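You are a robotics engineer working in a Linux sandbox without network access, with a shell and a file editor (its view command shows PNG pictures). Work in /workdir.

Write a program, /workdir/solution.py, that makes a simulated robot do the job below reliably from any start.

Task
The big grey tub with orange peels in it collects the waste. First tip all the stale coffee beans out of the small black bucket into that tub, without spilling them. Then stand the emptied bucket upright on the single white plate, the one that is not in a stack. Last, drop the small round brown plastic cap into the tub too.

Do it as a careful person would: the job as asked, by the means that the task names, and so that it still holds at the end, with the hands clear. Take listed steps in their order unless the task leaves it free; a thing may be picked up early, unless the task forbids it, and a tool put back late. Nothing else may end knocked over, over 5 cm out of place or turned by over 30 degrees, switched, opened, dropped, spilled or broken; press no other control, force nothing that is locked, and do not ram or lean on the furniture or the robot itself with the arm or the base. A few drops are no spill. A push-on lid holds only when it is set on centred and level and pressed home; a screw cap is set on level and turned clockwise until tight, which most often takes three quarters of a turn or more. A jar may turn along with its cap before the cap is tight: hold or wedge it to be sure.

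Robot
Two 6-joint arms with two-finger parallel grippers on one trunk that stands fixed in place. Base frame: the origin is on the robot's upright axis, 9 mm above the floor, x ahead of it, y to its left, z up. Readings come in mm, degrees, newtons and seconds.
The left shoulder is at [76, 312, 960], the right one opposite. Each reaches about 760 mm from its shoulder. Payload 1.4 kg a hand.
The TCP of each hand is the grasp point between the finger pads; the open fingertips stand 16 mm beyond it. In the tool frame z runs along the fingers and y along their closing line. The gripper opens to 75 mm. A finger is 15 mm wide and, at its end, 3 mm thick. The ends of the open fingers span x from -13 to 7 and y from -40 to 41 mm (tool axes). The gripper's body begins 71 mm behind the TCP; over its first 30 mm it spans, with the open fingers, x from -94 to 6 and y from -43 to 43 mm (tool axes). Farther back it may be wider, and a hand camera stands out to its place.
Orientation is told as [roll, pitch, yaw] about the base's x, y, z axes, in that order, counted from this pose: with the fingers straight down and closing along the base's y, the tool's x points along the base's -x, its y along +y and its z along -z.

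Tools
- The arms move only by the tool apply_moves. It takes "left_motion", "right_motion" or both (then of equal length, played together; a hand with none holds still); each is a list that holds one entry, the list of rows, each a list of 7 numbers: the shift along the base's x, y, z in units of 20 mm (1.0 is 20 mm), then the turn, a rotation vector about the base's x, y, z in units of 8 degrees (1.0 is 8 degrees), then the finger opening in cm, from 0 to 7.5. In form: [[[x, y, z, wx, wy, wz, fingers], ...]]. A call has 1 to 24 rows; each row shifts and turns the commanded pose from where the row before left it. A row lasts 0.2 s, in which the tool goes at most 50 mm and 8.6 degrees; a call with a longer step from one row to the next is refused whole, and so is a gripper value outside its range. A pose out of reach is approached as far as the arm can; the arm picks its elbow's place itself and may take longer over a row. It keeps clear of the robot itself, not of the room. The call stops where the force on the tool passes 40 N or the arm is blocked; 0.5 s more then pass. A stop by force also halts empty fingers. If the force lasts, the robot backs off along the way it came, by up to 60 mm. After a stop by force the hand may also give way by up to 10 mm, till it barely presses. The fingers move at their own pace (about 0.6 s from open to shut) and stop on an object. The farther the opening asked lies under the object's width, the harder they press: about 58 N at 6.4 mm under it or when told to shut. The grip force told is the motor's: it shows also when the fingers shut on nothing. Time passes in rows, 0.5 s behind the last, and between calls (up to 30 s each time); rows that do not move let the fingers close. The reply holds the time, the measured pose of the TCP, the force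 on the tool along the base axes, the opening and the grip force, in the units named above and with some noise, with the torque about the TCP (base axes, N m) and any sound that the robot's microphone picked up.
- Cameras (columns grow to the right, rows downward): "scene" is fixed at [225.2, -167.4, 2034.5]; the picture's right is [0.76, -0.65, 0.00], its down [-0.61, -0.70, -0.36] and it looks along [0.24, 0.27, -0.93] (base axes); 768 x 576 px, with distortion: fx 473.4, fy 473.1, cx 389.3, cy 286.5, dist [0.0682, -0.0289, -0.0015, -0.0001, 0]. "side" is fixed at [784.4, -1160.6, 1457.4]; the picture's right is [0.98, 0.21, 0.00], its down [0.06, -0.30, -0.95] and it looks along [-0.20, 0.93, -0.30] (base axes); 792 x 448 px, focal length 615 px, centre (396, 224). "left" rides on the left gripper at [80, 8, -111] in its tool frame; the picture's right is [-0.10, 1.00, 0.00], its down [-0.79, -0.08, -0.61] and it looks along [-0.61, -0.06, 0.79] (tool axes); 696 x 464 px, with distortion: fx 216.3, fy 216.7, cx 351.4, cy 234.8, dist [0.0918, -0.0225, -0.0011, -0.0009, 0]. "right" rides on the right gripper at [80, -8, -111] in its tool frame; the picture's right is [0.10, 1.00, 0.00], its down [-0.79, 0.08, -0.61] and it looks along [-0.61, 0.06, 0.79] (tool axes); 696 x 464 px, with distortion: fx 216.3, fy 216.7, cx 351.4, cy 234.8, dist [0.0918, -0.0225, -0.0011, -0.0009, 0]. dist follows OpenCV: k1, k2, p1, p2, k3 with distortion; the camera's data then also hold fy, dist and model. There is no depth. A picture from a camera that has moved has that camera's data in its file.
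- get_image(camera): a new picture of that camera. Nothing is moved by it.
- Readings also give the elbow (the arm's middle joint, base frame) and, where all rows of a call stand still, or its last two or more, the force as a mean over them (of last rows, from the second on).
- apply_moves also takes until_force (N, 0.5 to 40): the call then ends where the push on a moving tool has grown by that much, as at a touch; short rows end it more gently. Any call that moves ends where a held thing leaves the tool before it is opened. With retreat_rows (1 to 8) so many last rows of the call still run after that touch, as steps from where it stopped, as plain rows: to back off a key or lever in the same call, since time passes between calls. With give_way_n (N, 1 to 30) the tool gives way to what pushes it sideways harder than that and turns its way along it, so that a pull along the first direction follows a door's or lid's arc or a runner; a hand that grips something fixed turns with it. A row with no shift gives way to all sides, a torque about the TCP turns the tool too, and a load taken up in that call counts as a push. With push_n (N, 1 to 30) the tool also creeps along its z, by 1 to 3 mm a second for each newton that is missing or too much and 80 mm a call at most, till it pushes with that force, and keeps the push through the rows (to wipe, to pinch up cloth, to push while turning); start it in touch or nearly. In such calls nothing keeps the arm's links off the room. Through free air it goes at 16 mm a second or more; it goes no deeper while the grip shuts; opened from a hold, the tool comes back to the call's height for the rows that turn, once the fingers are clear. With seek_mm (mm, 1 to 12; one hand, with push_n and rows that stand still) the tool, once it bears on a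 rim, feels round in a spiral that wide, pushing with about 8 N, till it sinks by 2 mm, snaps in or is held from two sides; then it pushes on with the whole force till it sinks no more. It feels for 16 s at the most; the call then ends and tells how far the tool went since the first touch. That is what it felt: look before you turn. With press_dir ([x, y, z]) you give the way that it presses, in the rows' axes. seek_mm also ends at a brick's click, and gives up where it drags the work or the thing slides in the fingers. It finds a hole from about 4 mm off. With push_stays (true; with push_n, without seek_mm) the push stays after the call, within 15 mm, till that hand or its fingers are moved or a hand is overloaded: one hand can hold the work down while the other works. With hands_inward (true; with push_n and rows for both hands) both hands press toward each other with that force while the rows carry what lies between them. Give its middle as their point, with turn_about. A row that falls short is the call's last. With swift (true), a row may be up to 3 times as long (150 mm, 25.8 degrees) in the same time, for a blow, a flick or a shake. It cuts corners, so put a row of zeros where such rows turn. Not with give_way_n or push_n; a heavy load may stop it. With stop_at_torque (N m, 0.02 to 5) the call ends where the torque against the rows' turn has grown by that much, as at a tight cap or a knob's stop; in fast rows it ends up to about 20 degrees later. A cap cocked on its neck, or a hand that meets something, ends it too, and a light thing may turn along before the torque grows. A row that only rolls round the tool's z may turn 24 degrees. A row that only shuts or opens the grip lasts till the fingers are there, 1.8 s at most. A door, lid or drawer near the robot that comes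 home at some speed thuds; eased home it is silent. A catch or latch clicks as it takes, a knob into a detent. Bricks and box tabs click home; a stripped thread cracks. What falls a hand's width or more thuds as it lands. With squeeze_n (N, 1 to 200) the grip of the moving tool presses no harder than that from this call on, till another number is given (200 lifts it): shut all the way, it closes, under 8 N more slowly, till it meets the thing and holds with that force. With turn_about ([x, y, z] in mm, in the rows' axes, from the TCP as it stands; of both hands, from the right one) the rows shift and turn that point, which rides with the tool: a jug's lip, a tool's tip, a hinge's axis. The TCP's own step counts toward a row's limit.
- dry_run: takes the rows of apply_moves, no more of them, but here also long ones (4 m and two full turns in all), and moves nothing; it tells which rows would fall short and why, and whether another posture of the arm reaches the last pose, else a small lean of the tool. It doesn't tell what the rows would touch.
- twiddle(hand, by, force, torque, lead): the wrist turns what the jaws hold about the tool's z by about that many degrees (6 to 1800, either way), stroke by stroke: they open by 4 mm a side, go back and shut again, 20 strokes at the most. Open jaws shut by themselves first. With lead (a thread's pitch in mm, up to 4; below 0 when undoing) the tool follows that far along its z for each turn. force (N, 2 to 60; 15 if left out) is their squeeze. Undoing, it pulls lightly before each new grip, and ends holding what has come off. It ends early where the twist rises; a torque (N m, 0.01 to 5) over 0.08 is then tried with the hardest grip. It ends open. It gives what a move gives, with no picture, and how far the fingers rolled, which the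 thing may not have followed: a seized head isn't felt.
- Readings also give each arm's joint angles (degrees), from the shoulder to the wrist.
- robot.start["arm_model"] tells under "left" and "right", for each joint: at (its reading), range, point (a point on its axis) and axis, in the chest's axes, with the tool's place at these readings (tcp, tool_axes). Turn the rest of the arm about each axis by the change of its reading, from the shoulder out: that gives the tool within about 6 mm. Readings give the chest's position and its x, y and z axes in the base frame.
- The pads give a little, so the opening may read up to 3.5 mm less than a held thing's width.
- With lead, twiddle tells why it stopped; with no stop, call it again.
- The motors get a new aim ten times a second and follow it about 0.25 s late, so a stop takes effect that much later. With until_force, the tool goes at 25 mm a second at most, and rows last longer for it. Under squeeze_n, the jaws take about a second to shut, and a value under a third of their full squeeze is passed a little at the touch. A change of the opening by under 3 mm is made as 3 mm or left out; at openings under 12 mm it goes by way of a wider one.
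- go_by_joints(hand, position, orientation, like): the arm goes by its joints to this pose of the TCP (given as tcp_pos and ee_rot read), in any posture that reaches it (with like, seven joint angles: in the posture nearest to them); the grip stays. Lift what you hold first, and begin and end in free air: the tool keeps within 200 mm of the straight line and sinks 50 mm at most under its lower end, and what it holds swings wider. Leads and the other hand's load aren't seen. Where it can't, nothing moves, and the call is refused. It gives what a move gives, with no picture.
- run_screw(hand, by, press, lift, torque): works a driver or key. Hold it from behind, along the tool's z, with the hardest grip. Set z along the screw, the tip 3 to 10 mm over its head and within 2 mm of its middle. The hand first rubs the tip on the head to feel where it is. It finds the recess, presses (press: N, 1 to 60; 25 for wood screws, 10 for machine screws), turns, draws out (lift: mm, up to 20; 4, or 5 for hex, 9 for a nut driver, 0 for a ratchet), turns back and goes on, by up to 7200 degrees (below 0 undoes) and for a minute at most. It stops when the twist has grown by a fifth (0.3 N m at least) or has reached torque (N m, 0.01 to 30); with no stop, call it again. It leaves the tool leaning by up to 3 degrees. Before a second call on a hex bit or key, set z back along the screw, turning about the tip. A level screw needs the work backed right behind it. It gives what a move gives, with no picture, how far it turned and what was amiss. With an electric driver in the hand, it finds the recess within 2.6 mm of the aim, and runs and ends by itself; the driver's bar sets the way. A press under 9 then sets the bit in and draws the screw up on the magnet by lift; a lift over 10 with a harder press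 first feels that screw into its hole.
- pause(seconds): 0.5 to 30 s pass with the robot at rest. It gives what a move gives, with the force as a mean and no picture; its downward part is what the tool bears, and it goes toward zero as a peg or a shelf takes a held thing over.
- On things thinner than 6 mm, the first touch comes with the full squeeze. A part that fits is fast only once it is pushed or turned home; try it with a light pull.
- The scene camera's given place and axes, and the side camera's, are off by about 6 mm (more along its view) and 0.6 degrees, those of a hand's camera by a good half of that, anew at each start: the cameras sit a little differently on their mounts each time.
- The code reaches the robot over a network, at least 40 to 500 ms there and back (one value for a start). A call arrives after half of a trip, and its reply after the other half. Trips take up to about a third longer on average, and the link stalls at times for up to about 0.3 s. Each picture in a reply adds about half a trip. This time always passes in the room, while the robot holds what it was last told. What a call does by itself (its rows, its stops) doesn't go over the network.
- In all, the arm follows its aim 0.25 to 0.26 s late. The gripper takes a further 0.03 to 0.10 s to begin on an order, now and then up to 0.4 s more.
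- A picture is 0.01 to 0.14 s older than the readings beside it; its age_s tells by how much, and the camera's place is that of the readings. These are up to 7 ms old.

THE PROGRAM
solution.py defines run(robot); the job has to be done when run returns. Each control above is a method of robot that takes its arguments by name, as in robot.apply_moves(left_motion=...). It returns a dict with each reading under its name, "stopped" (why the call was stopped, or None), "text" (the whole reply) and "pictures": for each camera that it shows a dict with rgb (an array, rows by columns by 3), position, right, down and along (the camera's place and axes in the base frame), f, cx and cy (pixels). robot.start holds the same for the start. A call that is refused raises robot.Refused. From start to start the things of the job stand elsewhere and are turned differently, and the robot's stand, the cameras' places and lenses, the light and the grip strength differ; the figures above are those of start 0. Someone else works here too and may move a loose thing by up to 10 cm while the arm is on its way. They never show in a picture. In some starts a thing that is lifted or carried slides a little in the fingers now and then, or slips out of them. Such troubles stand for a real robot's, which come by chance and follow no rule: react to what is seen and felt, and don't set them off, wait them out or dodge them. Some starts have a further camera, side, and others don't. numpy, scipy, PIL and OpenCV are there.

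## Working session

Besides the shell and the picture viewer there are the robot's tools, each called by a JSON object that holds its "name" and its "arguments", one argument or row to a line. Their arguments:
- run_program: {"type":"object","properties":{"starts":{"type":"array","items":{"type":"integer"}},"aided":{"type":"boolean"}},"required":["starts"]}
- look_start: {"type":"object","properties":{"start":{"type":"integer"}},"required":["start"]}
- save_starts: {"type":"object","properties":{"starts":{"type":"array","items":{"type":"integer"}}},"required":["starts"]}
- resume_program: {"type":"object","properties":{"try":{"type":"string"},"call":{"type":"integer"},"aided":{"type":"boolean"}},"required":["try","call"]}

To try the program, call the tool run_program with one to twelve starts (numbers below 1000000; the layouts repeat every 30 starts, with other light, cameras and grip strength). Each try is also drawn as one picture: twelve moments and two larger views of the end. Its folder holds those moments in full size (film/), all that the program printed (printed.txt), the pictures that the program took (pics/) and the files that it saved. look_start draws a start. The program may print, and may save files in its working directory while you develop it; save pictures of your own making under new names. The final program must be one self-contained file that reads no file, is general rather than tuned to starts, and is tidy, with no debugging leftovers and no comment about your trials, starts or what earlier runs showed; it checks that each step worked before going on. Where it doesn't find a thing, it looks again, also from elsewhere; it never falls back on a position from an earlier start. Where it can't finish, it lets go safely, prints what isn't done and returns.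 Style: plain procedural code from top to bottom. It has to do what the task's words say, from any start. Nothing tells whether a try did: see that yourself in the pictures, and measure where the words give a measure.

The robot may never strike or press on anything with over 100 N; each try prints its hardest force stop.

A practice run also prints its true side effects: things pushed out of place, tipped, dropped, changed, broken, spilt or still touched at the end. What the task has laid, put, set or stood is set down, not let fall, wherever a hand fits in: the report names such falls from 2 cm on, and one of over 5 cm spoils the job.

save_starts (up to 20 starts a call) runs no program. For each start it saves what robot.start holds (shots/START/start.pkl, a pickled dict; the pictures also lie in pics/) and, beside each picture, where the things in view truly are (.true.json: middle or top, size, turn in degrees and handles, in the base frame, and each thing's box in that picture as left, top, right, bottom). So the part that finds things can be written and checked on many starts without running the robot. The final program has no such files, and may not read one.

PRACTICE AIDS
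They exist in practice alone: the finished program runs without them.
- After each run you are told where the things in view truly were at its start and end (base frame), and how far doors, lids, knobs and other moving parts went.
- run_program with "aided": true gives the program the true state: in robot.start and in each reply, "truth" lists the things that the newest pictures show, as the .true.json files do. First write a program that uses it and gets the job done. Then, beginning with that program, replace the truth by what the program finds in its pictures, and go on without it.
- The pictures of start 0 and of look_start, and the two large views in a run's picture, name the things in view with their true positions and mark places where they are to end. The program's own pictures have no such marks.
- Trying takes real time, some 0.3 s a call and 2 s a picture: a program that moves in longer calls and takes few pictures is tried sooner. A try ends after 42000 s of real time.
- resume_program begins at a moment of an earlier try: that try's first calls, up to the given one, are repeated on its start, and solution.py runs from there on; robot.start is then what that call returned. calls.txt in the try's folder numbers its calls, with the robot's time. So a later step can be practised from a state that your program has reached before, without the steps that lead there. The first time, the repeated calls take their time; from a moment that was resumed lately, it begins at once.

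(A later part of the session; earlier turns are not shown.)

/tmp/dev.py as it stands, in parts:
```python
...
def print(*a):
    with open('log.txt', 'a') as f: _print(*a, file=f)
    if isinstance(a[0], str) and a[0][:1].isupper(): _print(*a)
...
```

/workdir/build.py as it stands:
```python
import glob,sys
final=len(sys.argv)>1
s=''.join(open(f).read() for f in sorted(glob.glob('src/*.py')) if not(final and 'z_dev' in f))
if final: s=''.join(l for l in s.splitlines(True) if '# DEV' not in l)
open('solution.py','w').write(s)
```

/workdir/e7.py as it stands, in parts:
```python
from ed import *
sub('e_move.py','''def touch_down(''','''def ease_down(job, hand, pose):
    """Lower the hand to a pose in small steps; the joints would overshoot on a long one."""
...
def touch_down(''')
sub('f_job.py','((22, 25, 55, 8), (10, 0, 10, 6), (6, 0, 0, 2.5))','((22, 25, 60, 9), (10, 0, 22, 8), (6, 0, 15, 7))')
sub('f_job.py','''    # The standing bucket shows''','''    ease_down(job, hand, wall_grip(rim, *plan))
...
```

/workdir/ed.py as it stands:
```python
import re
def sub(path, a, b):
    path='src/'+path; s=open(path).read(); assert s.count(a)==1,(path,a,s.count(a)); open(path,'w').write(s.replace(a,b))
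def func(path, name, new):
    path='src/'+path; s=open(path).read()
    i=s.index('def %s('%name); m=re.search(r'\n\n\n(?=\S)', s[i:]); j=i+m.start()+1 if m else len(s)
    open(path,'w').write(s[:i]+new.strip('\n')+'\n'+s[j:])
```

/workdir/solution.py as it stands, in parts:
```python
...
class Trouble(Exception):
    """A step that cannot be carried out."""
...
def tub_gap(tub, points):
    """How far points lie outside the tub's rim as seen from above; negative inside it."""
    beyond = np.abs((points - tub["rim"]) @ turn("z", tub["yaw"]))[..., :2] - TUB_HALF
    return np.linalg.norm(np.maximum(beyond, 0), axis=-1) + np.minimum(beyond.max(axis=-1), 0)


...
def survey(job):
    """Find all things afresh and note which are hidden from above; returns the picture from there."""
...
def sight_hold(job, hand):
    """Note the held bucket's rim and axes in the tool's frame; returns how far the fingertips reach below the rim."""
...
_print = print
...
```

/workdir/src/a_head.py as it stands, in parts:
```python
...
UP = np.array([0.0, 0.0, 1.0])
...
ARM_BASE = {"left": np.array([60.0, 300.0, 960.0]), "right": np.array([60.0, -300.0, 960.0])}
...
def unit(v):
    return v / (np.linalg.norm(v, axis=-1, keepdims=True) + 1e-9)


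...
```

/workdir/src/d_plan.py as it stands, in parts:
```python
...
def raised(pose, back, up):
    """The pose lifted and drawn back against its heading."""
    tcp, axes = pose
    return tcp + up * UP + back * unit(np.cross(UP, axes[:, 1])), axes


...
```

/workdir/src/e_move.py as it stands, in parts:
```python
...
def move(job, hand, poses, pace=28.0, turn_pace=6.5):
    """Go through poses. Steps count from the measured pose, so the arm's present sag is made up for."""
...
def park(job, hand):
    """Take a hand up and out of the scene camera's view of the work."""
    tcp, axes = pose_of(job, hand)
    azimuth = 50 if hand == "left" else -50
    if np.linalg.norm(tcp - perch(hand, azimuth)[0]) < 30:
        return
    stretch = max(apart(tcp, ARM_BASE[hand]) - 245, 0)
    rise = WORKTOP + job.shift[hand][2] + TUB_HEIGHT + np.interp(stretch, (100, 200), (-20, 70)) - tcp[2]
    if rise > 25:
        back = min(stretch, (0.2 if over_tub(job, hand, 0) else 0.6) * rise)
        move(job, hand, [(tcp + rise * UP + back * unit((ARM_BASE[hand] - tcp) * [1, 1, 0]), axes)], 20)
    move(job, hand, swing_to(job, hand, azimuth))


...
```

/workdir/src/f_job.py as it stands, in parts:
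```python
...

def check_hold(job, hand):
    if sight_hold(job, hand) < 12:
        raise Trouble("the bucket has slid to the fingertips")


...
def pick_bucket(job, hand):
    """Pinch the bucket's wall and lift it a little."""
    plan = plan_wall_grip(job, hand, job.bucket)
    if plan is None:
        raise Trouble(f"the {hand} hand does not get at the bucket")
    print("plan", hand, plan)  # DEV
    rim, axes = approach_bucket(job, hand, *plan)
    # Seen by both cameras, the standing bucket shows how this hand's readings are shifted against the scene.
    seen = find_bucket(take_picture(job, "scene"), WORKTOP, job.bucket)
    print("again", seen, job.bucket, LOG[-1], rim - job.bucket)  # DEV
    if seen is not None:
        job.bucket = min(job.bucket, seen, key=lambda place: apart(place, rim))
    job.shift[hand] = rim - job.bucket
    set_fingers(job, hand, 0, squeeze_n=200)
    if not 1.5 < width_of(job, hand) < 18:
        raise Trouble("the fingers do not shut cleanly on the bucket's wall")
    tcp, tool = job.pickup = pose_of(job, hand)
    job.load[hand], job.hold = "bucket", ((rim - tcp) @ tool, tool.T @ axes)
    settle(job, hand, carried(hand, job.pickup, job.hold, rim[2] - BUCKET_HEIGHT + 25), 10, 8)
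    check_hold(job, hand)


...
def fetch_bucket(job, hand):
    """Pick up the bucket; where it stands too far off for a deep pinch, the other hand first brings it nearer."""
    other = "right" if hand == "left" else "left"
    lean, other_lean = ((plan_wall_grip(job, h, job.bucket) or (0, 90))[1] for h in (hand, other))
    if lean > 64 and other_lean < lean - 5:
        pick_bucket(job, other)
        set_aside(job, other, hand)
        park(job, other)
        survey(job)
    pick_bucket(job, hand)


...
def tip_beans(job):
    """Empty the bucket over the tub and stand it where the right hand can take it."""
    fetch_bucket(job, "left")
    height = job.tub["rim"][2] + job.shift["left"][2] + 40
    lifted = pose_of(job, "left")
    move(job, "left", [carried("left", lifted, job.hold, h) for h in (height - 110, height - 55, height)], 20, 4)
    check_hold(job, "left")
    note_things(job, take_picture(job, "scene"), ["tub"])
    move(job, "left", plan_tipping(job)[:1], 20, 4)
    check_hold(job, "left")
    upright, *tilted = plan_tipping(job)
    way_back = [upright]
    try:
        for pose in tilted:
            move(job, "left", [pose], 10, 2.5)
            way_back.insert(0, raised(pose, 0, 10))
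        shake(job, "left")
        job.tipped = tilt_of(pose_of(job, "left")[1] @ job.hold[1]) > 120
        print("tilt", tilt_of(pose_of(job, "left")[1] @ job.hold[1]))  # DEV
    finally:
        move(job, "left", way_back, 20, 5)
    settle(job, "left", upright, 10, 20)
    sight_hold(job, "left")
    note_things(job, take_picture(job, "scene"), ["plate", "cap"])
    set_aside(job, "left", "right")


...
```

View /workdir/runs/024_start232/film.png

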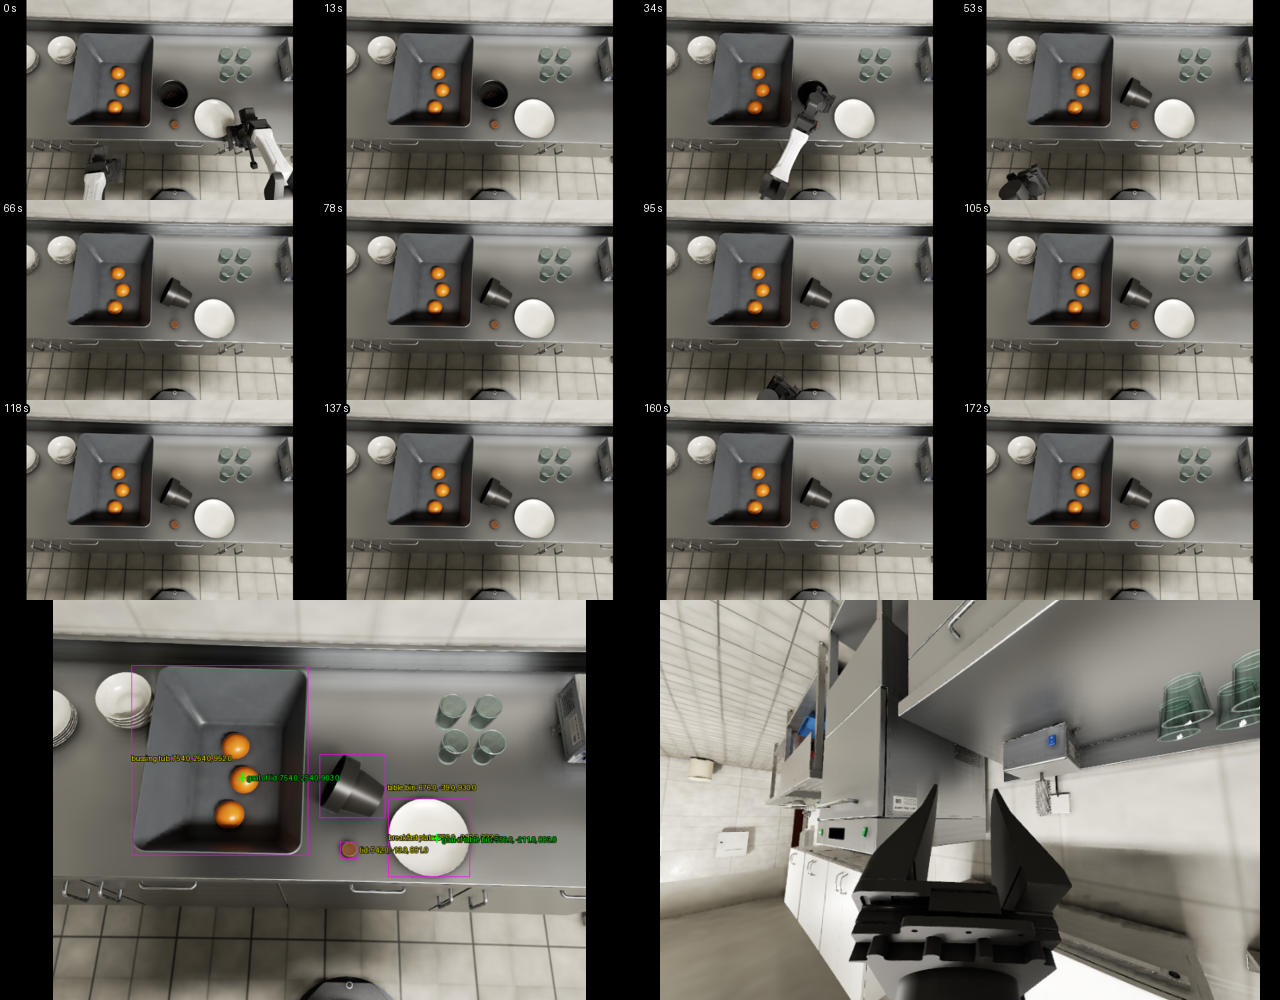

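```bash
cd /workdir && for d in runs/0{16,18,21,22,23,24}_*; do if grep -q "left the tool" $d/log.txt; then echo "== $d"; grep -B6 -A6 -m1 "stopped in row" $d/log.txt | grep -E "fingers|hold|stopped in|pic scene|pic left|pic right|heard" | cut -c1-170; fi; done
```

```text
== runs/016_start24
  fingers left 0 10.8 57.8 [ 573.6  -41.5 1021.3]
  pic left ([619.0, 17.0, 977.0], 3, [914.0, 1041.0]) ([473.0, 53.0, 898.0], 0, [889.0, 907.0])
hold left [-12.4  65.7  -7.5] up [-75.  -2. -66.] depth 28.2 w 10.8
  !! 41.1 stopped in row 9 (left hand) the held thing left the tool; the commanded pose is now the measured one
Setback: stopped in row 9 (left hand): the held thing left the tool; the commanded pose is now the measured one
  fingers left 44.0 43.8 0.0 [ 571.1  -41.7 1204.5]
  pic scene ([596.0, -97.0, 948.0], 0, [889.0, 1007.0]) ([473.0, 53.0, 898.0], 0, [889.0, 907.0])
== runs/016_start27
  fingers right 0 10.1 60.0 [ 517.  -175.1  968.4]
  pic right ([502.0, -108.0, 955.0], 3, [890.0, 1019.0]) ([411.0, -101.0, 882.0], 0, [873.0, 891.0])
hold right [-15.9  60.8  -7.4] up [-71.  -4. -70.] depth 29.9 w 10.1
  !! 120.7 stopped in row 12 (right hand) the held thing left the tool; the commanded pose is now the measured one
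Setback: stopped in row 12 (right hand): the held thing left the tool; the commanded pose is now the measured one
  fingers right 44.0 43.9 0.0 [ 481.1 -329.2 1041.4]
  pic scene ([523.0, -259.0, 941.0], 16, [857.0, 1026.0]) ([411.0, -101.0, 882.0], 0, [873.0, 891.0])
== runs/018_start44
  fingers right 0 7.0 60.1 [ 547.8 -125.4  987. ]
  pic right ([523.0, -58.0, 970.0], 1, [910.0, 1031.0]) ([378.0, -43.0, 897.0], 0, [888.0, 906.0])
hold right [ -5.4  62.5 -12.4] up [-75.   1. -66.] depth 28.1 w 7.0
  !! 132.6 stopped in row 6 (right hand) the held thing left the tool; the commanded pose is now the measured one
Setback: stopped in row 6 (right hand): the held thing left the tool; the commanded pose is now the measured one
  fingers right 44.0 44.2 0.1 [ 533.3 -170.6 1055.7]
  pic scene ([554.0, -139.0, 947.0], 0, [888.0, 1006.0]) ([378.0, -43.0, 897.0], 0, [888.0, 906.0])
== runs/023_start209
  pic left ([722.0, 65.0, 980.0], 11, [907.0, 1052.0]) ([506.0, 96.0, 898.0], 0, [889.0, 907.0])
hold left [-11.5  68.1 -12.7] up [-86.  -2. -51.] depth 28.4 w 6.2
  !! 49.4 stopped in row 4 (left hand) the held thing left the tool; the commanded pose is now the measured one
Setback: stopped in row 4 (left hand): the held thing left the tool; the commanded pose is now the measured one
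  fingers left 44.0 44.2 0.1 [ 682.1    7.1 1119.5]
  pic scene ([679.0, -13.0, 948.0], 0, [889.0, 1007.0]) ([506.0, 96.0, 898.0], 0, [889.0, 907.0])
== runs/024_start215
  pic left ([583.0, -5.0, 958.0], 1, [897.0, 1019.0]) ([457.0, 32.0, 884.0], 0, [875.0, 893.0])
hold left [ -7.1  65.5 -20.9] up [-75.  -2. -66.] depth 33.0 w 12.2
  !! 54.4 stopped in row 9 (left hand) the held thing left the tool; the commanded pose is now the measured one
Setback: stopped in row 9 (left hand): the held thing left the tool; the commanded pose is now the measured one
  fingers left 44.0 44.5 0.0 [ 542.3  -65.7 1169.7]
  pic scene ([547.0, -84.0, 934.0], 0, [875.0, 993.0]) ([457.0, 32.0, 884.0], 0, [875.0, 893.0])
== runs/024_start224
  fingers left 0 12.2 59.6 [ 491.2 -101.3  981.7]
  pic left ([527.0, -45.0, 960.0], 0, [900.0, 1020.0]) ([378.0, -43.0, 884.0], 0, [875.0, 893.0])
hold left [ -5.5  65.4 -12.4] up [-81.   2. -59.] depth 27.3 w 12.2
  !! 40.9 stopped in row 5 (left hand) the held thing left the tool; the commanded pose is now the measured one
Setback: stopped in row 5 (left hand): the held thing left the tool; the commanded pose is now the measured one
  fingers left 44.0 43.5 0.1 [ 498.5 -106.4 1091. ]
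  pic scene ([531.0, -116.0, 934.0], 0, [875.0, 993.0]) ([378.0, -43.0, 884.0], 0, [875.0, 893.0])
== runs/024_start229
  fingers left 0 12.6 49.9 [ 497.  -158.5  982.6]
  pic left ([549.0, -112.0, 960.0], 2, [898.0, 1022.0]) ([456.0, -106.0, 886.0], 0, [877.0, 895.0])
hold left [-13.   65.5  -9.7] up [-84.  -1. -54.] depth 29.4 w 12.6
  !! 88.2 stopped in row 6 (left hand) the held thing left the tool; the commanded pose is now the measured one
Setback: stopped in row 6 (left hand): the held thing left the tool; the commanded pose is now the measured one
  fingers left 44.0 44.1 0.1 [ 501.5 -164.4 1102.3]
  pic scene ([512.0, -179.0, 936.0], 0, [877.0, 995.0]) ([456.0, -106.0, 886.0], 0, [877.0, 895.0])
== runs/024_start232
  pic left ([664.0, -33.0, 938.0], 12, [864.0, 1013.0]) ([542.0, -13.0, 881.0], 0, [872.0, 890.0])
hold left [-3.  64.  -2.2] up [-89.  15. -43.] depth 25.7 w 9.7
  !! 46.1 heard thud
  !! 46.1 stopped in row 10 (left hand) the held thing left the tool; the commanded pose is now the measured one
  snd 46.1 ['heard: thud']
Setback: stopped in row 10 (left hand): the held thing left the tool; the commanded pose is now the measured one
  fingers left 44.0 44.2 0.1 [ 623.5  -71.4 1208.9]
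  pic scene ([676.0, -39.0, 930.0], 75, [825.0, 1035.0]) ([542.0, -13.0, 881.0], 0, [872.0, 890.0])
```

```bash
cd /workdir && grep -vE "^   (ease|down)|^fit" runs/024_start226/log.txt | cut -c1-210 | tail -62; grep -c . runs/024_start226/calls.txt
```

```text
  pic right ([529.0, -196.0, 934.0], 0, [875.0, 993.0]) ([433.0, -112.0, 884.0], 0, [875.0, 893.0])
  mv 196.3 right [ 500.9 -258.9 1053.7] err [ 0.8 -1.4  6.7] [ 0.3 -0.7  0.1] F [1.4, -1.2, 1.2] w 43.8 [ 8  7 89 38 99  9]
  pic right ([529.0, -196.0, 934.0], 0, [875.0, 993.0]) ([433.0, -112.0, 884.0], 0, [875.0, 893.0])
  mv 199.4 right [ 524.2 -257.  1008. ] err [ 1.5  1.8 -0.9] [ 0.2 -0.1 -0.2] F [0.2, 0.0, 1.2] w 43.8 [ 8 12 93 30 99  9]
  pic right ([529.0, -196.0, 934.0], 0, [875.0, 993.0]) ([433.0, -112.0, 884.0], 0, [875.0, 893.0])
  mv 201.8 right [ 523.1 -258.4 1000.1] err [ 0.3  1.  -1.3] [ 0.1  0.1 -0.3] F [0.5, 0.7, 1.8] w 43.8 [ 7 12 95 28 99  9]
  pic scene ([529.0, -196.0, 934.0], 0, [875.0, 993.0]) ([433.0, -112.0, 884.0], 0, [875.0, 893.0])
again [ 524. -190.  998.] [ 526. -194.  998.] ('bucket', 0.7005527019500732) [ 1.9 -0.6 -0.2]
  fingers right 0 8.6 53.0 [ 522.7 -260.1  987.8]
  mv 209.7 right [ 517.9 -261.  1001.3] err [ -4.8  -0.9 -11.7] [-0.3  1.7  0. ] F [-5.7, 0.2, -2.9] w 8.6 [ 7 12 94 31 99  9]
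  mv 210.9 right [ 521.7 -260.6 1009.3] err [-1.  -0.5 -3.7] [-0.2  0.8  0. ] F [-4.9, -1.4, -4.1] w 8.6 [ 7 12 92 32 99  9]
  pic right ([529.0, -196.0, 955.0], 1, [895.0, 1015.0]) ([433.0, -112.0, 884.0], 0, [875.0, 893.0])
hold right [-7.8 63.7 -7.6] up [-70.  -1. -71.] depth 25.6 w 8.6
  mv 215.2 right [ 460.8 -397.3 1045.3] err [ 3.   1.2 -0.7] [-0.1  0.3  0.1] F [6.3, 0.0, 1.6] w 8.6 [-12   0  99  35  97   5]
  mv 216.2 right [ 457.3 -398.6 1036.7] err [-0.5 -0.1  0.7] [-0.1  0.2 -0.1] F [4.9, 0.8, 0.6] w 8.6 [-12  -1 102  33  97   5]
  pic right ([483.0, -337.0, 981.0], 1, [921.0, 1042.0]) ([433.0, -112.0, 884.0], 0, [875.0, 893.0])
hold right [-7.7 63.7 -6.9] up [-70.  -2. -72.] depth 24.8 w 8.6
  pic scene ([483.0, -337.0, 981.0], 1, [921.0, 1042.0]) ([433.0, -112.0, 884.0], 0, [875.0, 893.0])
hover rim [ 477.9 -338.2 1046.3] [ 476.  -334.  1046.3] ('bucket', 0.6975368857383728)
found plate [ 478. -334.  902.] [('bucket', 0.7), ('plate', 0.6)]
  mv 219.9 right [ 456.  -397.9 1019.6] err [-0.5 -0.3 -1. ] [ 0.1 -0.2  0. ] F [4.0, -0.3, 0.5] w 8.6 [-12  -1 106  29  97   5]
  mv 221.5 right [ 456.1 -397.3 1010. ] err [-0.4  0.3  3.4] [-0.  -0.3  0.1] F [1.8, 0.3, 0.7] w 8.6 [-12  -1 108  27  97   5]
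  fingers right 34 33.6 0.1 [ 459.1 -397.4  998.1]
  mv 233.8 right [ 381.2 -368.5 1131.4] err [ 1.9 -0.4 -1.7] [0.1 0.3 0.2] F [0.1, -1.2, -1.9] w 33.6 [ -9 -14  92  55  99   7]
  mv 236.9 right [ 238.6 -511.7 1164.2] err [-1.4  2.8  4.2] [-0.5 -0.2 -0.1] F [0.0, 1.9, -1.0] w 33.6 [-50 -21  88  64  90   0]
  pic scene ([492.0, -339.0, 942.0], 0, [883.0, 1001.0]) ([433.0, -112.0, 884.0], 0, [875.0, 893.0])
found tub {'rim': array([ 584.,  179., 1040.]), 'yaw': np.float64(4.5)} [('plate', 0.6), ('tub', 0.78)]
found bucket [ 486. -338.  998.] [('tub', 0.78), ('bucket', 0.84)]
found plate [ 476. -334.  902.] [('bucket', 0.84), ('plate', 0.52)]
found cap [ 428.  -110.   892.6] [('plate', 0.52), ('cap', 0.32)]
specks 9908.0
onplate [ 488. -336. 1006.] [ 476. -334.  902.]
cap plan left -3.6697900083646786 50
  mv 249.2 left [ 396.4 -124.  1128. ] err [-3.8 -0.8  3.9] [-0.5 -0.2 -0. ] F [-1.1, -0.1, -0.4] w 67.8 [ 64  35  46  49 144  34]
  mv 251.9 left [ 411.7 -121.5  970.7] err [1.5 2.4 6.6] [-0.1 -0.6  0.1] F [-4.3, 5.7, 0.4] w 67.8 [ 59  40  61  44 129  42]
  mv 252.9 left [ 411.3 -122.8  960. ] err [ 1.1  1.1 -4.1] [0.7 0.2 0. ] F [-2.3, 3.5, 0.1] w 67.8 [ 59  42  61  44 129  43]
  pic left ([492.0, -339.0, 942.0], 0, [883.0, 1001.0]) ([433.0, -112.0, 884.0], 0, [875.0, 893.0])
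  mv 255.4 left [ 441.  -127.8  934.8] err [-0.7  0.4 -0.1] [-0.2  0.2  0.3] F [0.6, -2.7, 0.5] w 67.8 [ 56  47  58  39 127  40]
  pic left ([492.0, -339.0, 942.0], 0, [883.0, 1001.0]) ([433.0, -112.0, 884.0], 0, [875.0, 893.0])
  mv 257.4 left [ 440.1 -128.5  927.2] err [ 0.9 -1.1 -1.5] [-0.1  0.  -0.1] F [2.5, -4.8, 1.8] w 67.8 [ 56  47  60  37 127  40]
  mv 259.1 left [ 439.2 -127.9  914. ] err [ 0.  -0.5 -0.7] [-0.1  0.1 -0.1] F [1.7, -2.2, 1.7] w 67.8 [ 56  47  63  34 127  40]
  fingers left 0 36.6 15.7 [ 439.6 -128.2  907.4]
  mv 270.5 left [ 419.7 -122.7  943.1] err [  0.5   3.4 -16.6] [1.6 1.4 0.1] F [-2.3, 5.4, -2.3] w 36.6 [ 58  44  59  44 128  42]
  mv 273.7 left [ 409.3 -126.2 1126.1] err [ 0.1 -0.7  6.4] [-0.5 -0.3 -0. ] F [-0.4, 2.9, -1.9] w 36.6 [ 63  37  43  48 143  32]
  pic scene ([492.0, -339.0, 942.0], 0, [883.0, 1001.0]) ([409.0, -119.0, 1098.0], 18, [1083.0, 1113.0])
found tub {'rim': array([ 584.,  179., 1040.]), 'yaw': np.float64(4.5)} [('fit', 0.27), ('tub', 0.8)]
  mv 281.9 left [ 588.   162.7 1141.5] err [-2.1 -0.9  5.4] [-0.7 -0.8 -0. ] F [-7.3, 1.4, -6.1] w 36.6 [14 21 64 32 90  0]
  mv 285.3 left [590.  163.8 969.6] err [-0.1  0.2  3.5] [ 0.1 -0.  -0.2] F [-6.7, -0.1, -0.6] w 36.6 [14 28 85 18 90  0]
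  fingers left 68.0 67.5 0.0 [590.  163.5 969.5]
  fingers left 0 0.0 12.2 [591.2 162.8 968.1]
  fingers left 44.0 44.3 0.1 [591.2 163.1 968.1]
  pic left ([492.0, -339.0, 942.0], 0, [883.0, 1001.0]) ([537.0, 146.0, 902.0], 163, [886.0, 918.0])
  mv 302.6 left [ 591.1  165.6 1121.5] err [  1.    2.  -14.6] [0.6 1.2 0.2] F [10.5, -2.4, 4.9] w 44.3 [14 22 65 32 90  0]
  mv 307.9 left [ 237.8  511.4 1169. ] err [-2.2 -3.1  9. ] [ 0.6 -0.4 -0.7] F [0.5, -2.6, -1.6] w 44.3 [-50 -21  87  65  89  -1]
  pic scene ([492.0, -339.0, 942.0], 0, [883.0, 1001.0]) ([537.0, 146.0, 902.0], 163, [886.0, 918.0])
found tub {'rim': array([ 584.,  179., 1040.]), 'yaw': np.float64(4.5)} [('tub', 0.8), ('tub', 0.78)]
found bucket [ 486. -338.  998.] [('tub', 0.78), ('bucket', 0.85)]
found plate [ 478. -334.  902.] [('bucket', 0.85), ('plate', 0.53)]
found cap None [('plate', 0.53), ('cap', 0.03)]
specks 10328.0
onplate [ 484. -336. 1006.] [ 478. -334.  902.]
Done.
152
```

View /workdir/runs/024_start226/film.png

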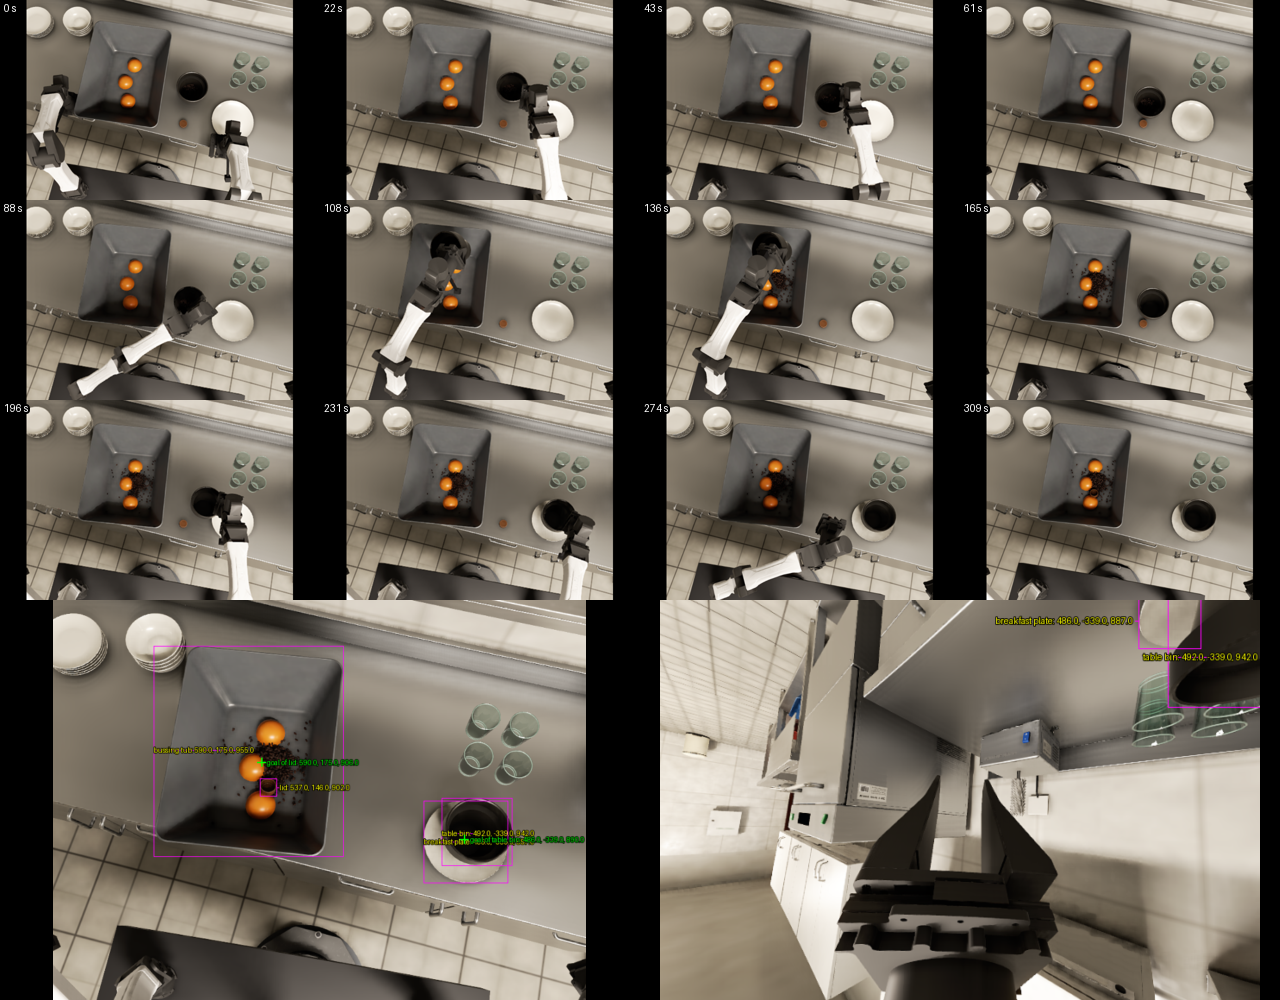

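```bash
cd /workdir && grep -nE "found tub|^plan|mv .* left" runs/024_start226/log.txt | cut -c1-190 | head -40; grep -n "reach" runs/024_start226/calls.txt | cut -c1-200 | head
```

```text
1:  mv 2.4 left [ 303.7  386.2 1017.3] err [ 0.4  1.3 -2.7] [0.3 0.8 0. ] F [0.0, 2.1, -1.5] w 44.0 [-16   7  89  84  91 -16]
2:  mv 6.0 left [ 241.6  510.9 1161.2] err [ 1.6 -3.6  1.2] [ 0.7 -0.6 -0.7] F [2.7, -0.9, 1.4] w 44.0 [-49 -22  90  63  90   0]
6:found tub {'rim': array([ 584.,  179., 1040.]), 'yaw': np.float64(4.5)} [('tub', 0.77)]
11:plan right (np.float64(4.153558317899119), 45)
46:found tub {'rim': array([ 584.,  179., 1040.]), 'yaw': np.float64(4.5)} [('fit', 0.64), ('tub', 0.77)]
50:plan left (np.float64(-37.635920414080516), 54)
51:  mv 72.8 left [ 414.9 -120.3 1114.5] err [-0.5  3.7  4.2] [-0.7 -0.4  0. ] F [-5.8, 9.2, -6.7] w 44.0 [ 53  30  50  46 102   9]
55:  mv 76.4 left [ 457.7 -169.4 1063.4] err [-12.1   6.5   6.3] [0.1 0.2 0.4] F [-4.2, 4.6, -1.5] w 44.0 [ 52  53  21  53 102   9]
57:  mv 77.5 left [ 459.5 -170.1 1067.1] err [-10.3   5.8  10. ] [-0.5 -0.2  0.3] F [-3.7, 2.9, -0.9] w 44.0 [ 52  54  20  53 102   9]
59:  mv 78.8 left [ 463.1 -169.5 1059.9] err [-6.7  6.4  2.8] [-0.1  0.2  0.5] F [-0.1, -0.1, 1.3] w 44.0 [ 52  55  20  53 102   9]
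61:  mv 79.8 left [ 463.5 -169.8 1059.1] err [-6.3  6.1  2. ] [-0.1  0.2  0.5] F [-4.4, 3.7, -0.1] w 44.0 [ 52  55  20  53 102   9]
65:  mv 82.6 left [ 476.1 -181.2 1022.7] err [-9.9  9.1  5. ] [1.  0.8 0.1] F [-0.6, -0.3, 0.8] w 44.0 [ 52  62  14  52 101   8]
67:  mv 83.7 left [ 482.7 -186.4 1026.8] err [-3.3  3.9  9.1] [-0.8 -0.7  0.2] F [-1.7, 0.3, -0.1] w 44.0 [ 51  61  16  49 101   8]
69:  mv 85.0 left [ 484.  -186.1 1026.4] err [-2.   4.2  8.7] [-0.8 -0.9 -0. ] F [1.6, -2.8, 0.9] w 44.0 [ 51  60  19  47 101   8]
71:  mv 86.1 left [ 484.1 -186.6 1012.4] err [-1.9  3.7 -5.3] [ 0.4  0.1 -0.1] F [-1.6, 2.0, -0.9] w 44.0 [ 51  61  19  47 101   8]
74:  mv 88.4 left [ 484.9 -187.8 1011.8] err [0.  0.5 0.4] [ 0.2 -0.  -0.1] F [-2.7, 2.0, -0.2] w 44.0 [ 51  61  19  47 101   8]
80:  mv 93.0 left [ 482.6 -187.5 1010.9] err [  1.2  -0.3 -17. ] [0.9 1.9 0.3] F [5.4, -8.1, 1.3] w 11.0 [ 52  48  48  26 102   8]
81:  mv 94.5 left [ 483.4 -186.4 1023.1] err [ 2.   0.8 -4.8] [0.6 0.2 0.1] F [4.3, -6.5, -1.0] w 11.0 [ 52  46  49  25 102   6]
85:  mv 98.4 left [ 483.  -184.8 1189.6] err [ 5.5 -5.2 -0.1] [ 0.2  0.1 -0.4] F [-2.3, 6.7, -7.2] w 11.0 [ 52  36  49  11 104   1]
90:found tub {'rim': array([ 584.,  179., 1040.]), 'yaw': np.float64(4.5)} [('fit', 0.72), ('tub', 0.77)]
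91:  mv 108.0 left [ 610.7   91.5 1241.4] err [-5.7  0.8 17.1] [ 0.7 -1.8  2.1] F [0.9, -0.2, 0.4] w 11.0 [ 22  25  52  22 103  29]
95:  mv 112.5 left [ 619.   107.6 1223.2] err [-2.5  0.4  4. ] [ 0.7 -0.1  1. ] F [-8.8, 3.4, -8.3] w 11.0 [ 22  26  52  27 112  60]
96:  mv 115.9 left [ 645.3  129.8 1187.7] err [  5.2  -2.7 -14.9] [1.5 2.2 0.5] F [4.8, -3.4, 1.0] w 11.0 [ 21  24  72   7 121  88]
97:  mv 119.0 left [ 632.8  156.1 1198.4] err [ 5.2  2.  -4.3] [1.  0.8 1.5] F [5.9, -1.6, -0.3] w 11.0 [ 21  19  89 -17 130 102]
98:  mv 121.7 left [ 604.3  167.5 1223.6] err [-3.9  2.5 21.4] [-0.6 -2.5  0.5] F [-4.2, 3.2, -0.6] w 10.9 [ 24  21  99 -51 140 103]
99:  mv 123.9 left [ 592.   174.4 1248.3] err [ 1.1 -1.  -0.4] [ 0.2 -0.   0.4] F [-3.3, 3.9, -1.6] w 10.9 [ 26  27  93 -67 150 103]
101:  mv 134.0 left [ 613.2   93.  1213.9] err [ -2.7   2.8 -11.5] [-1.4  3.3 -0.1] F [-2.1, 0.1, -2.7] w 10.9 [21 26 53 24 99 32]
102:  mv 135.1 left [ 616.1   88.4 1223.5] err [ 0.2 -1.8 -1.9] [-0.2  0.2 -0.5] F [4.7, -0.9, 2.2] w 10.9 [ 21  26  53  21 100  30]
109:  mv 143.9 left [ 455.7 -179.9 1095.8] err [-3.6  2.1 11.9] [-1.8  0.2 -0.8] F [-7.0, 7.8, -5.3] w 10.9 [49 36 54 24 85  4]
110:  mv 145.8 left [ 460.1 -182.  1040.3] err [ 0.8 -0.   2. ] [-0.2 -0.2 -0.1] F [2.0, -0.8, 0.5] w 10.9 [49 42 52 27 86  3]
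111:  mv 147.5 left [ 456.6 -179.2 1016.3] err [-0.8  0.5 -0.2] [ 0.1  0.1 -0.2] F [-6.7, 7.1, -4.5] w 10.9 [49 47 44 36 86  3]
112:  mv 149.1 left [ 456.8 -179.9  994.8] err [-0.6 -0.2 -7.7] [ 0.8  0.7 -0.2] F [4.2, -5.0, 1.2] w 10.9 [49 47 48 33 86  3]
116:  mv 156.9 left [ 407.  -118.3 1133.2] err [ 3.3 -3.3 -0.5] [-0.   0.   0.1] F [-1.9, 3.0, -4.1] w 33.9 [49 32 41 54 86  3]
117:  mv 164.8 left [ 237.7  514.9 1167.4] err [-2.3  0.4  7.4] [ 0.7 -0.1 -0.9] F [-1.5, -2.2, -5.9] w 33.9 [-51 -21  87  65  89  -1]
119:found tub {'rim': array([ 584.,  179., 1040.]), 'yaw': np.float64(4.5)} [('cap', 0.32), ('tub', 0.77)]
125:plan right (np.float64(4.72910591573428), 45)
136:found tub {'rim': array([ 584.,  179., 1040.]), 'yaw': np.float64(4.5)} [('fit', 0.69), ('tub', 0.78)]
142:plan right (np.float64(-4.933504137366173), 45)
186:found tub {'rim': array([ 584.,  179., 1040.]), 'yaw': np.float64(4.5)} [('plate', 0.6), ('tub', 0.78)]
193:  mv 249.2 left [ 396.4 -124.  1128. ] err [-3.8 -0.8  3.9] [-0.5 -0.2 -0. ] F [-1.1, -0.1, -0.4] w 67.8 [ 64  35  46  49 144  34]
```

```bash
cd /workdir && python3 -c "
import json,glob
for s in (224,226,228):
    t=json.load(open(glob.glob(f'shots/{s}/pics/*scene.true.json')[0]))
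    t=t if isinstance(t,list) else t.get('things',t)
    for x in t:
        if 'tub' in x['name']: print(s,x)
"; for d in runs/024_*; do echo $d $(grep "found tub" $d/log.txt | sed 's/.*array(\(.*\)), .yaw.: np.float64(\(.*\))}.*/\1 \2/' | uniq | tr '\n' ';'); done
```

```text
224 {'name': 'bussing tub', 'centre': [555.0, 283.0, 955.0], 'size': [460.0, 360.0, 160.0], 'yaw': -86.0, 'tilt': 0, 'foot_top_z': [875.0, 1035.0], 'box': [273, 306, 637, 579]}
226 {'name': 'bussing tub', 'centre': [595.0, 184.0, 955.0], 'size': [460.0, 360.0, 160.0], 'yaw': 1.0, 'tilt': 0, 'foot_top_z': [875.0, 1035.0], 'box': [135, 59, 418, 369]}
228 {'name': 'bussing tub', 'centre': [599.0, 291.0, 970.0], 'size': [460.0, 360.0, 160.0], 'yaw': -175.0, 'tilt': 0, 'foot_top_z': [890.0, 1050.0], 'box': [174, 302, 407, 499]}
runs/024_start204 [ 623., 368., 1040.] -3.0;
runs/024_start206 [ 671., 239., 1040.] 0.0;[ 668., 239., 1040.] 0.0;[ 671., 239., 1040.] 0.0;[ 671., 242., 1040.] 0.0;[ 668., 239., 1040.] 0.0;[ 671., 242., 1040.] 0.0;
runs/024_start210 [ 620., 344., 1040.] 0.0;
runs/024_start215 [ 596., 386., 1040.] -70.5;[ 593., 386., 1040.] -70.5;[ 596., 386., 1040.] -70.5;[ 593., 386., 1040.] -70.5;[ 596., 386., 1040.] -70.5;
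runs/024_start217 [ 548., 269., 1040.] 1.5;
runs/024_start224 [ 569., 296., 1040.] -87.0;
runs/024_start226 [ 584., 179., 1040.] 4.5;
runs/024_start228 [ 611., 287., 1040.] 4.5;[ 608., 284., 1040.] 4.5;[ 611., 287., 1040.] 4.5;[ 608., 284., 1040.] 4.5;[ 611., 287., 1040.] 4.5;
runs/024_start229 [ 599., 194., 1040.] -10.5;
runs/024_start230 [ 671., 230., 1040.] -6.0;
runs/024_start232 [ 761., 269., 1040.] -6.0;
runs/024_start238 [ 728., 344., 1040.] -10.5;
```

```bash
cd /workdir && python3 -c "
import pickle,glob,json,numpy as np
import solution as S
for f in sorted(glob.glob('shots/*/start.pkl'),key=lambda f:int(f.split('/')[1])):
    s=pickle.load(open(f,'rb')); n=f.split('/')[1]
    t=json.load(open(glob.glob(f'shots/{n}/pics/*scene.true.json')[0]))
    t=t if isinstance(t,list) else t.get('things',t)
    tub=[x for x in t if 'tub' in x['name']][0]
    T={'rim':np.array(tub['centre']),'yaw':tub['yaw']}
    out=[]
    for h in ('left','right'):
        p=np.array(s[h+'_tcp_pos']); g=S.tub_gap(T,p)
        if g<130: out.append((h,p.round().tolist(),np.round(s[h+'_ee_rot']).tolist(),round(float(g)),'rimz',tub['foot_top_z'][1]))
    if out: S._print(n,out)
"; rm -f log.txt; head -5 runs/024_start226/calls.txt | cut -c1-300; grep -n "mv" runs/024_start226/log.txt | head -4 | cut -c1-200
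```

```text
1 [('left', [238.0, 461.0, 1034.0], [-0.0, -0.0, 0.0], 91, 'rimz', 1041.0)]
4 [('left', [306.0, 300.0, 1033.0], [-0.0, -0.0, -0.0], 110, 'rimz', 1035.0)]
7 [('left', [238.0, 461.0, 1034.0], [-0.0, -0.0, 0.0], 98, 'rimz', 1048.0)]
10 [('left', [237.0, 464.0, 1035.0], [1.0, -0.0, -0.0], 52, 'rimz', 1039.0)]
11 [('left', [237.0, 463.0, 1035.0], [1.0, 0.0, 0.0], 116, 'rimz', 1030.0)]
14 [('left', [236.0, 463.0, 1034.0], [0.0, 0.0, 0.0], 125, 'rimz', 1047.0)]
16 [('left', [239.0, 462.0, 1034.0], [0.0, -0.0, -0.0], 91, 'rimz', 1045.0)]
24 [('left', [314.0, 301.0, 1033.0], [-0.0, -2.0, 0.0], 76, 'rimz', 1049.0)]
25 [('left', [237.0, 462.0, 1034.0], [0.0, -0.0, 0.0], 91, 'rimz', 1032.0)]
27 [('left', [238.0, 462.0, 1034.0], [0.0, -0.0, 0.0], 117, 'rimz', 1033.0)]
28 [('left', [306.0, 300.0, 1033.0], [0.0, -0.0, -0.0], 78, 'rimz', 1035.0)]
31 [('left', [237.0, 463.0, 1034.0], [0.0, 0.0, 0.0], 93, 'rimz', 1042.0)]
34 [('left', [306.0, 300.0, 1033.0], [-0.0, -0.0, 0.0], 110, 'rimz', 1038.0)]
37 [('left', [237.0, 462.0, 1034.0], [0.0, -0.0, 0.0], 100, 'rimz', 1044.0)]
205 [('left', [236.0, 463.0, 1035.0], [1.0, 0.0, 0.0], 91, 'rimz', 1034.0)]
207 [('left', [306.0, 300.0, 1033.0], [0.0, -0.0, -1.0], 46, 'rimz', 1039.0)]
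208 [('left', [306.0, 300.0, 1033.0], [0.0, -0.0, -0.0], 78, 'rimz', 1041.0)]
211 [('left', [237.0, 463.0, 1035.0], [0.0, 0.0, 0.0], 92, 'rimz', 1042.0)]
214 [('left', [306.0, 300.0, 1033.0], [-0.0, -0.0, -0.0], 110, 'rimz', 1048.0)]
217 [('left', [237.0, 462.0, 1034.0], [0.0, -0.0, 0.0], 100, 'rimz', 1044.0)]
220 [('left', [239.0, 462.0, 1034.0], [0.0, -1.0, -0.0], 50, 'rimz', 1039.0)]
221 [('left', [236.0, 463.0, 1035.0], [1.0, 0.0, 0.0], 116, 'rimz', 1042.0)]
224 [('left', [238.0, 463.0, 1035.0], [0.0, -0.0, -0.0], 124, 'rimz', 1035.0)]
226 [('left', [379.0, 411.0, 887.0], [0.0, -0.0, 1.0], 51, 'rimz', 1035.0)]
228 [('left', [306.0, 300.0, 1034.0], [0.0, -0.0, -1.0], 61, 'rimz', 1050.0)]
235 [('left', [236.0, 463.0, 1035.0], [1.0, 0.0, 0.0], 91, 'rimz', 1036.0)]
237 [('left', [306.0, 300.0, 1033.0], [0.0, -0.0, -0.0], 46, 'rimz', 1045.0)]
1 2.4 s apply_moves
2 6.0 s apply_moves
3 8.2 s apply_moves
4 12.7 s apply_moves
5 13.0 s get_image
1:  mv 2.4 left [ 303.7  386.2 1017.3] err [ 0.4  1.3 -2.7] [0.3 0.8 0. ] F [0.0, 2.1, -1.5] w 44.0 [-16   7  89  84  91 -16]
2:  mv 6.0 left [ 241.6  510.9 1161.2] err [ 1.6 -3.6  1.2] [ 0.7 -0.6 -0.7] F [2.7, -0.9, 1.4] w 44.0 [-49 -22  90  63  90   0]
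3:  mv 8.2 right [ 305.2 -300.9 1018. ] err [ 0.2 -0.1 -2. ] [0.  0.2 0. ] F [-1.6, -0.4, -1.5] w 44.0 [ 0  4 92 84 90  0]
4:  mv 12.7 right [ 241.3 -513.5 1159.2] err [ 1.3  1.  -0.8] [0.1 0.2 0.7] F [0.7, 3.3, -6.3] w 44.0 [-50 -21  89  64  90   0]
```

View /workdir/runs/024_start226/pics/000_scene.png

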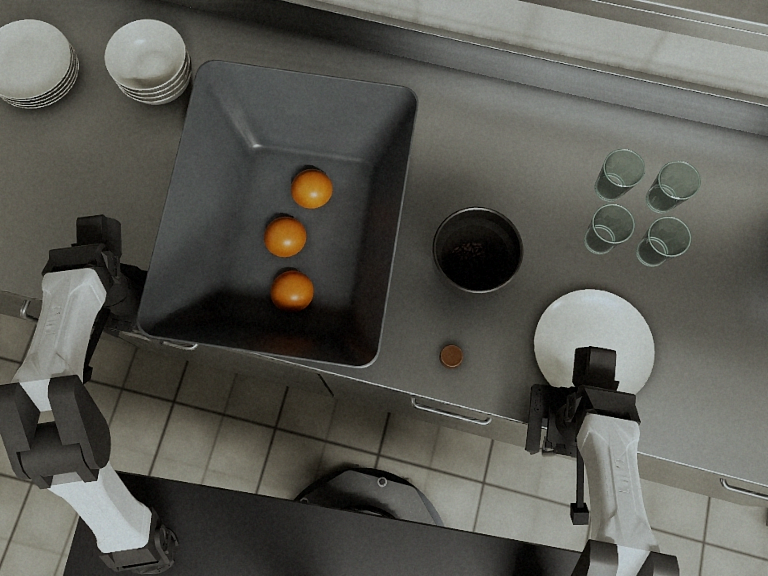

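```bash
cd /workdir && python3 - <<'E'
from ed import *
sub('e_move.py','move(job, hand, [(tcp + rise * UP + back * unit((ARM_BASE[hand] - tcp) * [1, 1, 0]), axes)], 20)','move(job, hand, [raised((tcp, axes), back, rise)], 20)')
E
python3 - <<'E'
import glob,re
rows=[]
for d in sorted(glob.glob('/workdir/runs/01[4-8]_*')+glob.glob('/workdir/runs/02[1-4]_*')):
    try: L=open(d+'/log.txt').read().splitlines()
    except: continue
    for i,l in enumerate(L):
        m=re.match(r'plan left .*, (\d+)\)',l)
        if not m: continue
        seg=[]
        for k in L[i+1:]:
            if k.startswith('plan') or k.startswith('Setback'): seg.append(k); break
            seg.append(k)
        j=[n for n,k in enumerate(seg) if k.startswith('  fingers left 0')]
        if not j: continue
        w=seg[j[0]].split()[3]
        tilts=[re.search(r'\], (\d+), \[',k).group(1) for k in seg[j[0]:] if k.startswith('  pic left') and re.search(r'\], (\d+), \[',k)][:2]
        holds=[re.search(r'up \[(.*)\] depth (\S+)',k).groups() for k in seg if k.startswith('hold left')]
        slip=[k for k in seg if k.startswith('Setback')]
        rows.append((int(m.group(1)),d.split('/')[-1],w,tilts,holds[0][0].split()[1] if holds else '',[h[1] for h in holds],slip[0][9:30] if slip else ''))
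for r in sorted(rows): print(*r)
E
```

```text
54 015_start11 10.1 ['1', '21'] 5. ['36.2', '35.9', '35.8', '34.6'] 
54 015_start13 4.6 ['1', '21'] -1. ['29.2', '31.6', '30.0', '30.1'] 
54 015_start15 10.3 ['2', '21'] -3. ['26.8', '26.7', '27.0', '26.5'] 
54 015_start16 11.2 ['1', '20'] 3. ['31.5', '30.4', '30.8', '32.2'] 
54 015_start17 4.8 ['2'] -1. ['28.0'] stopped in row 4 (lef
54 015_start17 7.1 ['3', '22'] -1. ['23.2', '24.2', '24.7', '25.1'] 
54 015_start17 9.2 ['2'] -0. ['11.2'] the bucket has slid t
54 015_start20 9.9 ['1', '23'] 0. ['29.4', '29.5', '29.0', '30.6'] 
54 015_start21 5.1 ['3', '21'] 1. ['21.6', '21.4', '22.6', '23.1'] 
54 015_start4 12.1 ['1', '22'] -2. ['26.9', '26.5', '24.3', '24.6'] 
54 015_start6 9.6 ['6', '30'] 0. ['26.6', '27.5', '26.9', '25.8'] 
54 015_start7 13.0 ['5', '29'] -0. ['33.8', '33.4', '35.3', '33.8'] 
54 015_start9 11.2 ['1', '22'] 0. ['33.2', '34.4', '34.0', '34.1'] 
54 016_start0 9.1 ['4', '24'] 5. ['25.7', '27.4', '24.6', '26.5'] 
54 016_start10 4.2 ['2', '25'] 1. ['27.0', '26.6', '28.5', '28.4'] 
54 016_start11 9.4 ['1', '21'] 4. ['35.3', '35.3', '34.5', '34.4'] 
54 016_start23 9.3 ['1', '19'] 2. ['27.6', '27.5', '28.4', '29.0'] 
54 016_start24 10.8 ['3'] -2. ['28.2'] stopped in row 9 (lef
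54 016_start24 8.4 ['1', '20'] 1. ['28.5', '29.8', '29.0', '29.3'] 
54 016_start24 8.8 []  [] stopped in row 4 (lef
54 016_start26 4.7 ['6', '30'] -1. ['27.2', '27.8', '26.8', '27.0'] 
54 016_start27 11.9 ['1', '23'] -2. ['28.1', '26.9', '27.6', '26.8'] 
54 016_start28 4.2 ['3', '20'] 1. ['34.1', '34.2', '32.6', '32.8'] 
54 018_start27 11.5 ['1', '24'] -1. ['28.1', '28.1', '28.6', '28.5'] 
54 018_start32 8.6 ['2', '25'] 0. ['30.1', '31.4', '32.3', '31.0'] 
54 018_start40 4.1 ['3', '26'] 1. ['27.4', '26.9', '25.6', '25.7'] 
54 018_start44 11.0 ['1', '22'] 1. ['33.9', '33.4', '33.5', '32.4'] 
54 023_start209 4.7 ['1', '21'] 0. ['29.7', '29.2', '30.1', '31.9'] 
54 023_start223 5.6 ['2', '23'] -0. ['29.8', '30.0', '28.1', '20.9'] 
54 023_start238 7.8 ['2', '21'] 3. ['30.8', '31.3', '31.4', '31.5'] 
54 024_start204 11.3 ['3', '26'] -3. ['28.3', '29.5', '29.0', '28.8'] 
54 024_start210 11.8 ['1', '21'] -1. ['27.4', '25.9', '24.5', '26.3'] 
54 024_start215 12.2 ['1'] -2. ['33.0'] stopped in row 9 (lef
54 024_start215 5.4 ['1', '20'] 2. ['27.4', '30.5', '31.4', '31.8'] 
54 024_start217 10.7 ['6', '28'] 2. ['32.5', '29.5', '30.5', '30.5'] 
54 024_start224 12.2 ['0'] 2. ['27.3'] stopped in row 5 (lef
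54 024_start224 4.2 ['2', '20'] 0. ['29.6', '30.0', '14.6', '5.3'] 
54 024_start226 11.0 ['12', '35'] -4. ['33.0', '33.3', '32.3', '34.2'] 
54 024_start228 8.2 ['2', '26'] -1. ['28.7', '28.6', '29.5', '31.5'] 
54 024_start230 12.4 ['1', '17'] 2. ['32.3', '31.6', '32.7', '31.9'] 
54 024_start238 8.8 ['3', '20'] 2. ['32.0', '32.4', '32.0', '33.2'] 
57 015_start15 11.5 ['8'] -2. ['26.5'] stopped in row 5 (lef
57 024_start206 5.1 ['4', '27'] -0. ['31.9', '30.5', '28.2', '20.8'] 
57 024_start229 12.6 ['2'] -1. ['29.4'] stopped in row 6 (lef
60 015_start12 4.8 ['6', '29'] 1. ['32.9', '32.7', '32.3', '32.1'] 
60 016_start25 6.8 ['10', '34'] 4. ['31.5', '32.1', '31.8', '32.0'] 
60 018_start52 11.8 ['4', '27'] 1. ['28.1', '27.6', '28.8', '28.8'] 
60 024_start229 4.4 ['5', '23'] -1. ['28.8', '23.7', '23.8', '26.9'] 
63 018_start38 12.4 ['2', '27'] 0. ['29.5', '30.1', '31.4', '29.7'] 
63 018_start59 8.3 ['6', '29'] 3. ['32.4', '33.7', '32.9', '28.4'] 
63 024_start232 9.4 ['12'] 15. ['25.7'] stopped in row 10 (le
66 018_start55 6.0 ['4', '27'] 3. ['28.0', '24.2', '19.8', '23.7'] 
66 023_start209 6.2 ['11'] -2. ['28.4'] stopped in row 4 (lef
```

```bash
cd /workdir && python3 - <<'E'
from ed import *
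sub('f_job.py','''def check_hold(job, hand):
    if sight_hold(job, hand) < 12:
        raise Trouble("the bucket has slid to the fingertips")
''','''def check_hold(job, hand, least_depth):
    depth = sight_hold(job, hand)
    if depth < least_depth:
        raise Trouble("the bucket has slid toward the fingertips")
    return depth
''')
sub('f_job.py','''"""Pinch the bucket's wall and lift it a little."""''','''"""Pinch the bucket's wall and lift it a little; returns the depth of the pinch."""''')
sub('f_job.py','''10, 8)
    check_hold(job, hand)
''','''10, 8)
    return check_hold(job, hand, 12)
''')
sub('f_job.py','''        survey(job)
    pick_bucket(job, hand)
''','''        survey(job)
    return pick_bucket(job, hand)
''')
sub('f_job.py','''    fetch_bucket(job, "left")
''','''    least_depth = np.clip(fetch_bucket(job, "left") - 8, 12, 19)
''')
s=open('src/f_job.py').read().replace('check_hold(job, "left")','check_hold(job, "left", least_depth)')
open('src/f_job.py','w').write(s)
E
python3 build.py final && wc solution.py && grep -nE "DEV|LOG|dev_|print" solution.py; python3 -m pyflakes solution.py 2>&1 | head; awk 'length>120' solution.py | head
```

```text
 1038  6251 47441 solution.py
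1008:            print("Setback:", trouble)
1034:            print("Setback:", trouble)
1038:    print("Not done: " + "; ".join(open_points[done:]) if done < len(steps) else "Done.")
python3.13: No module named pyflakes
```

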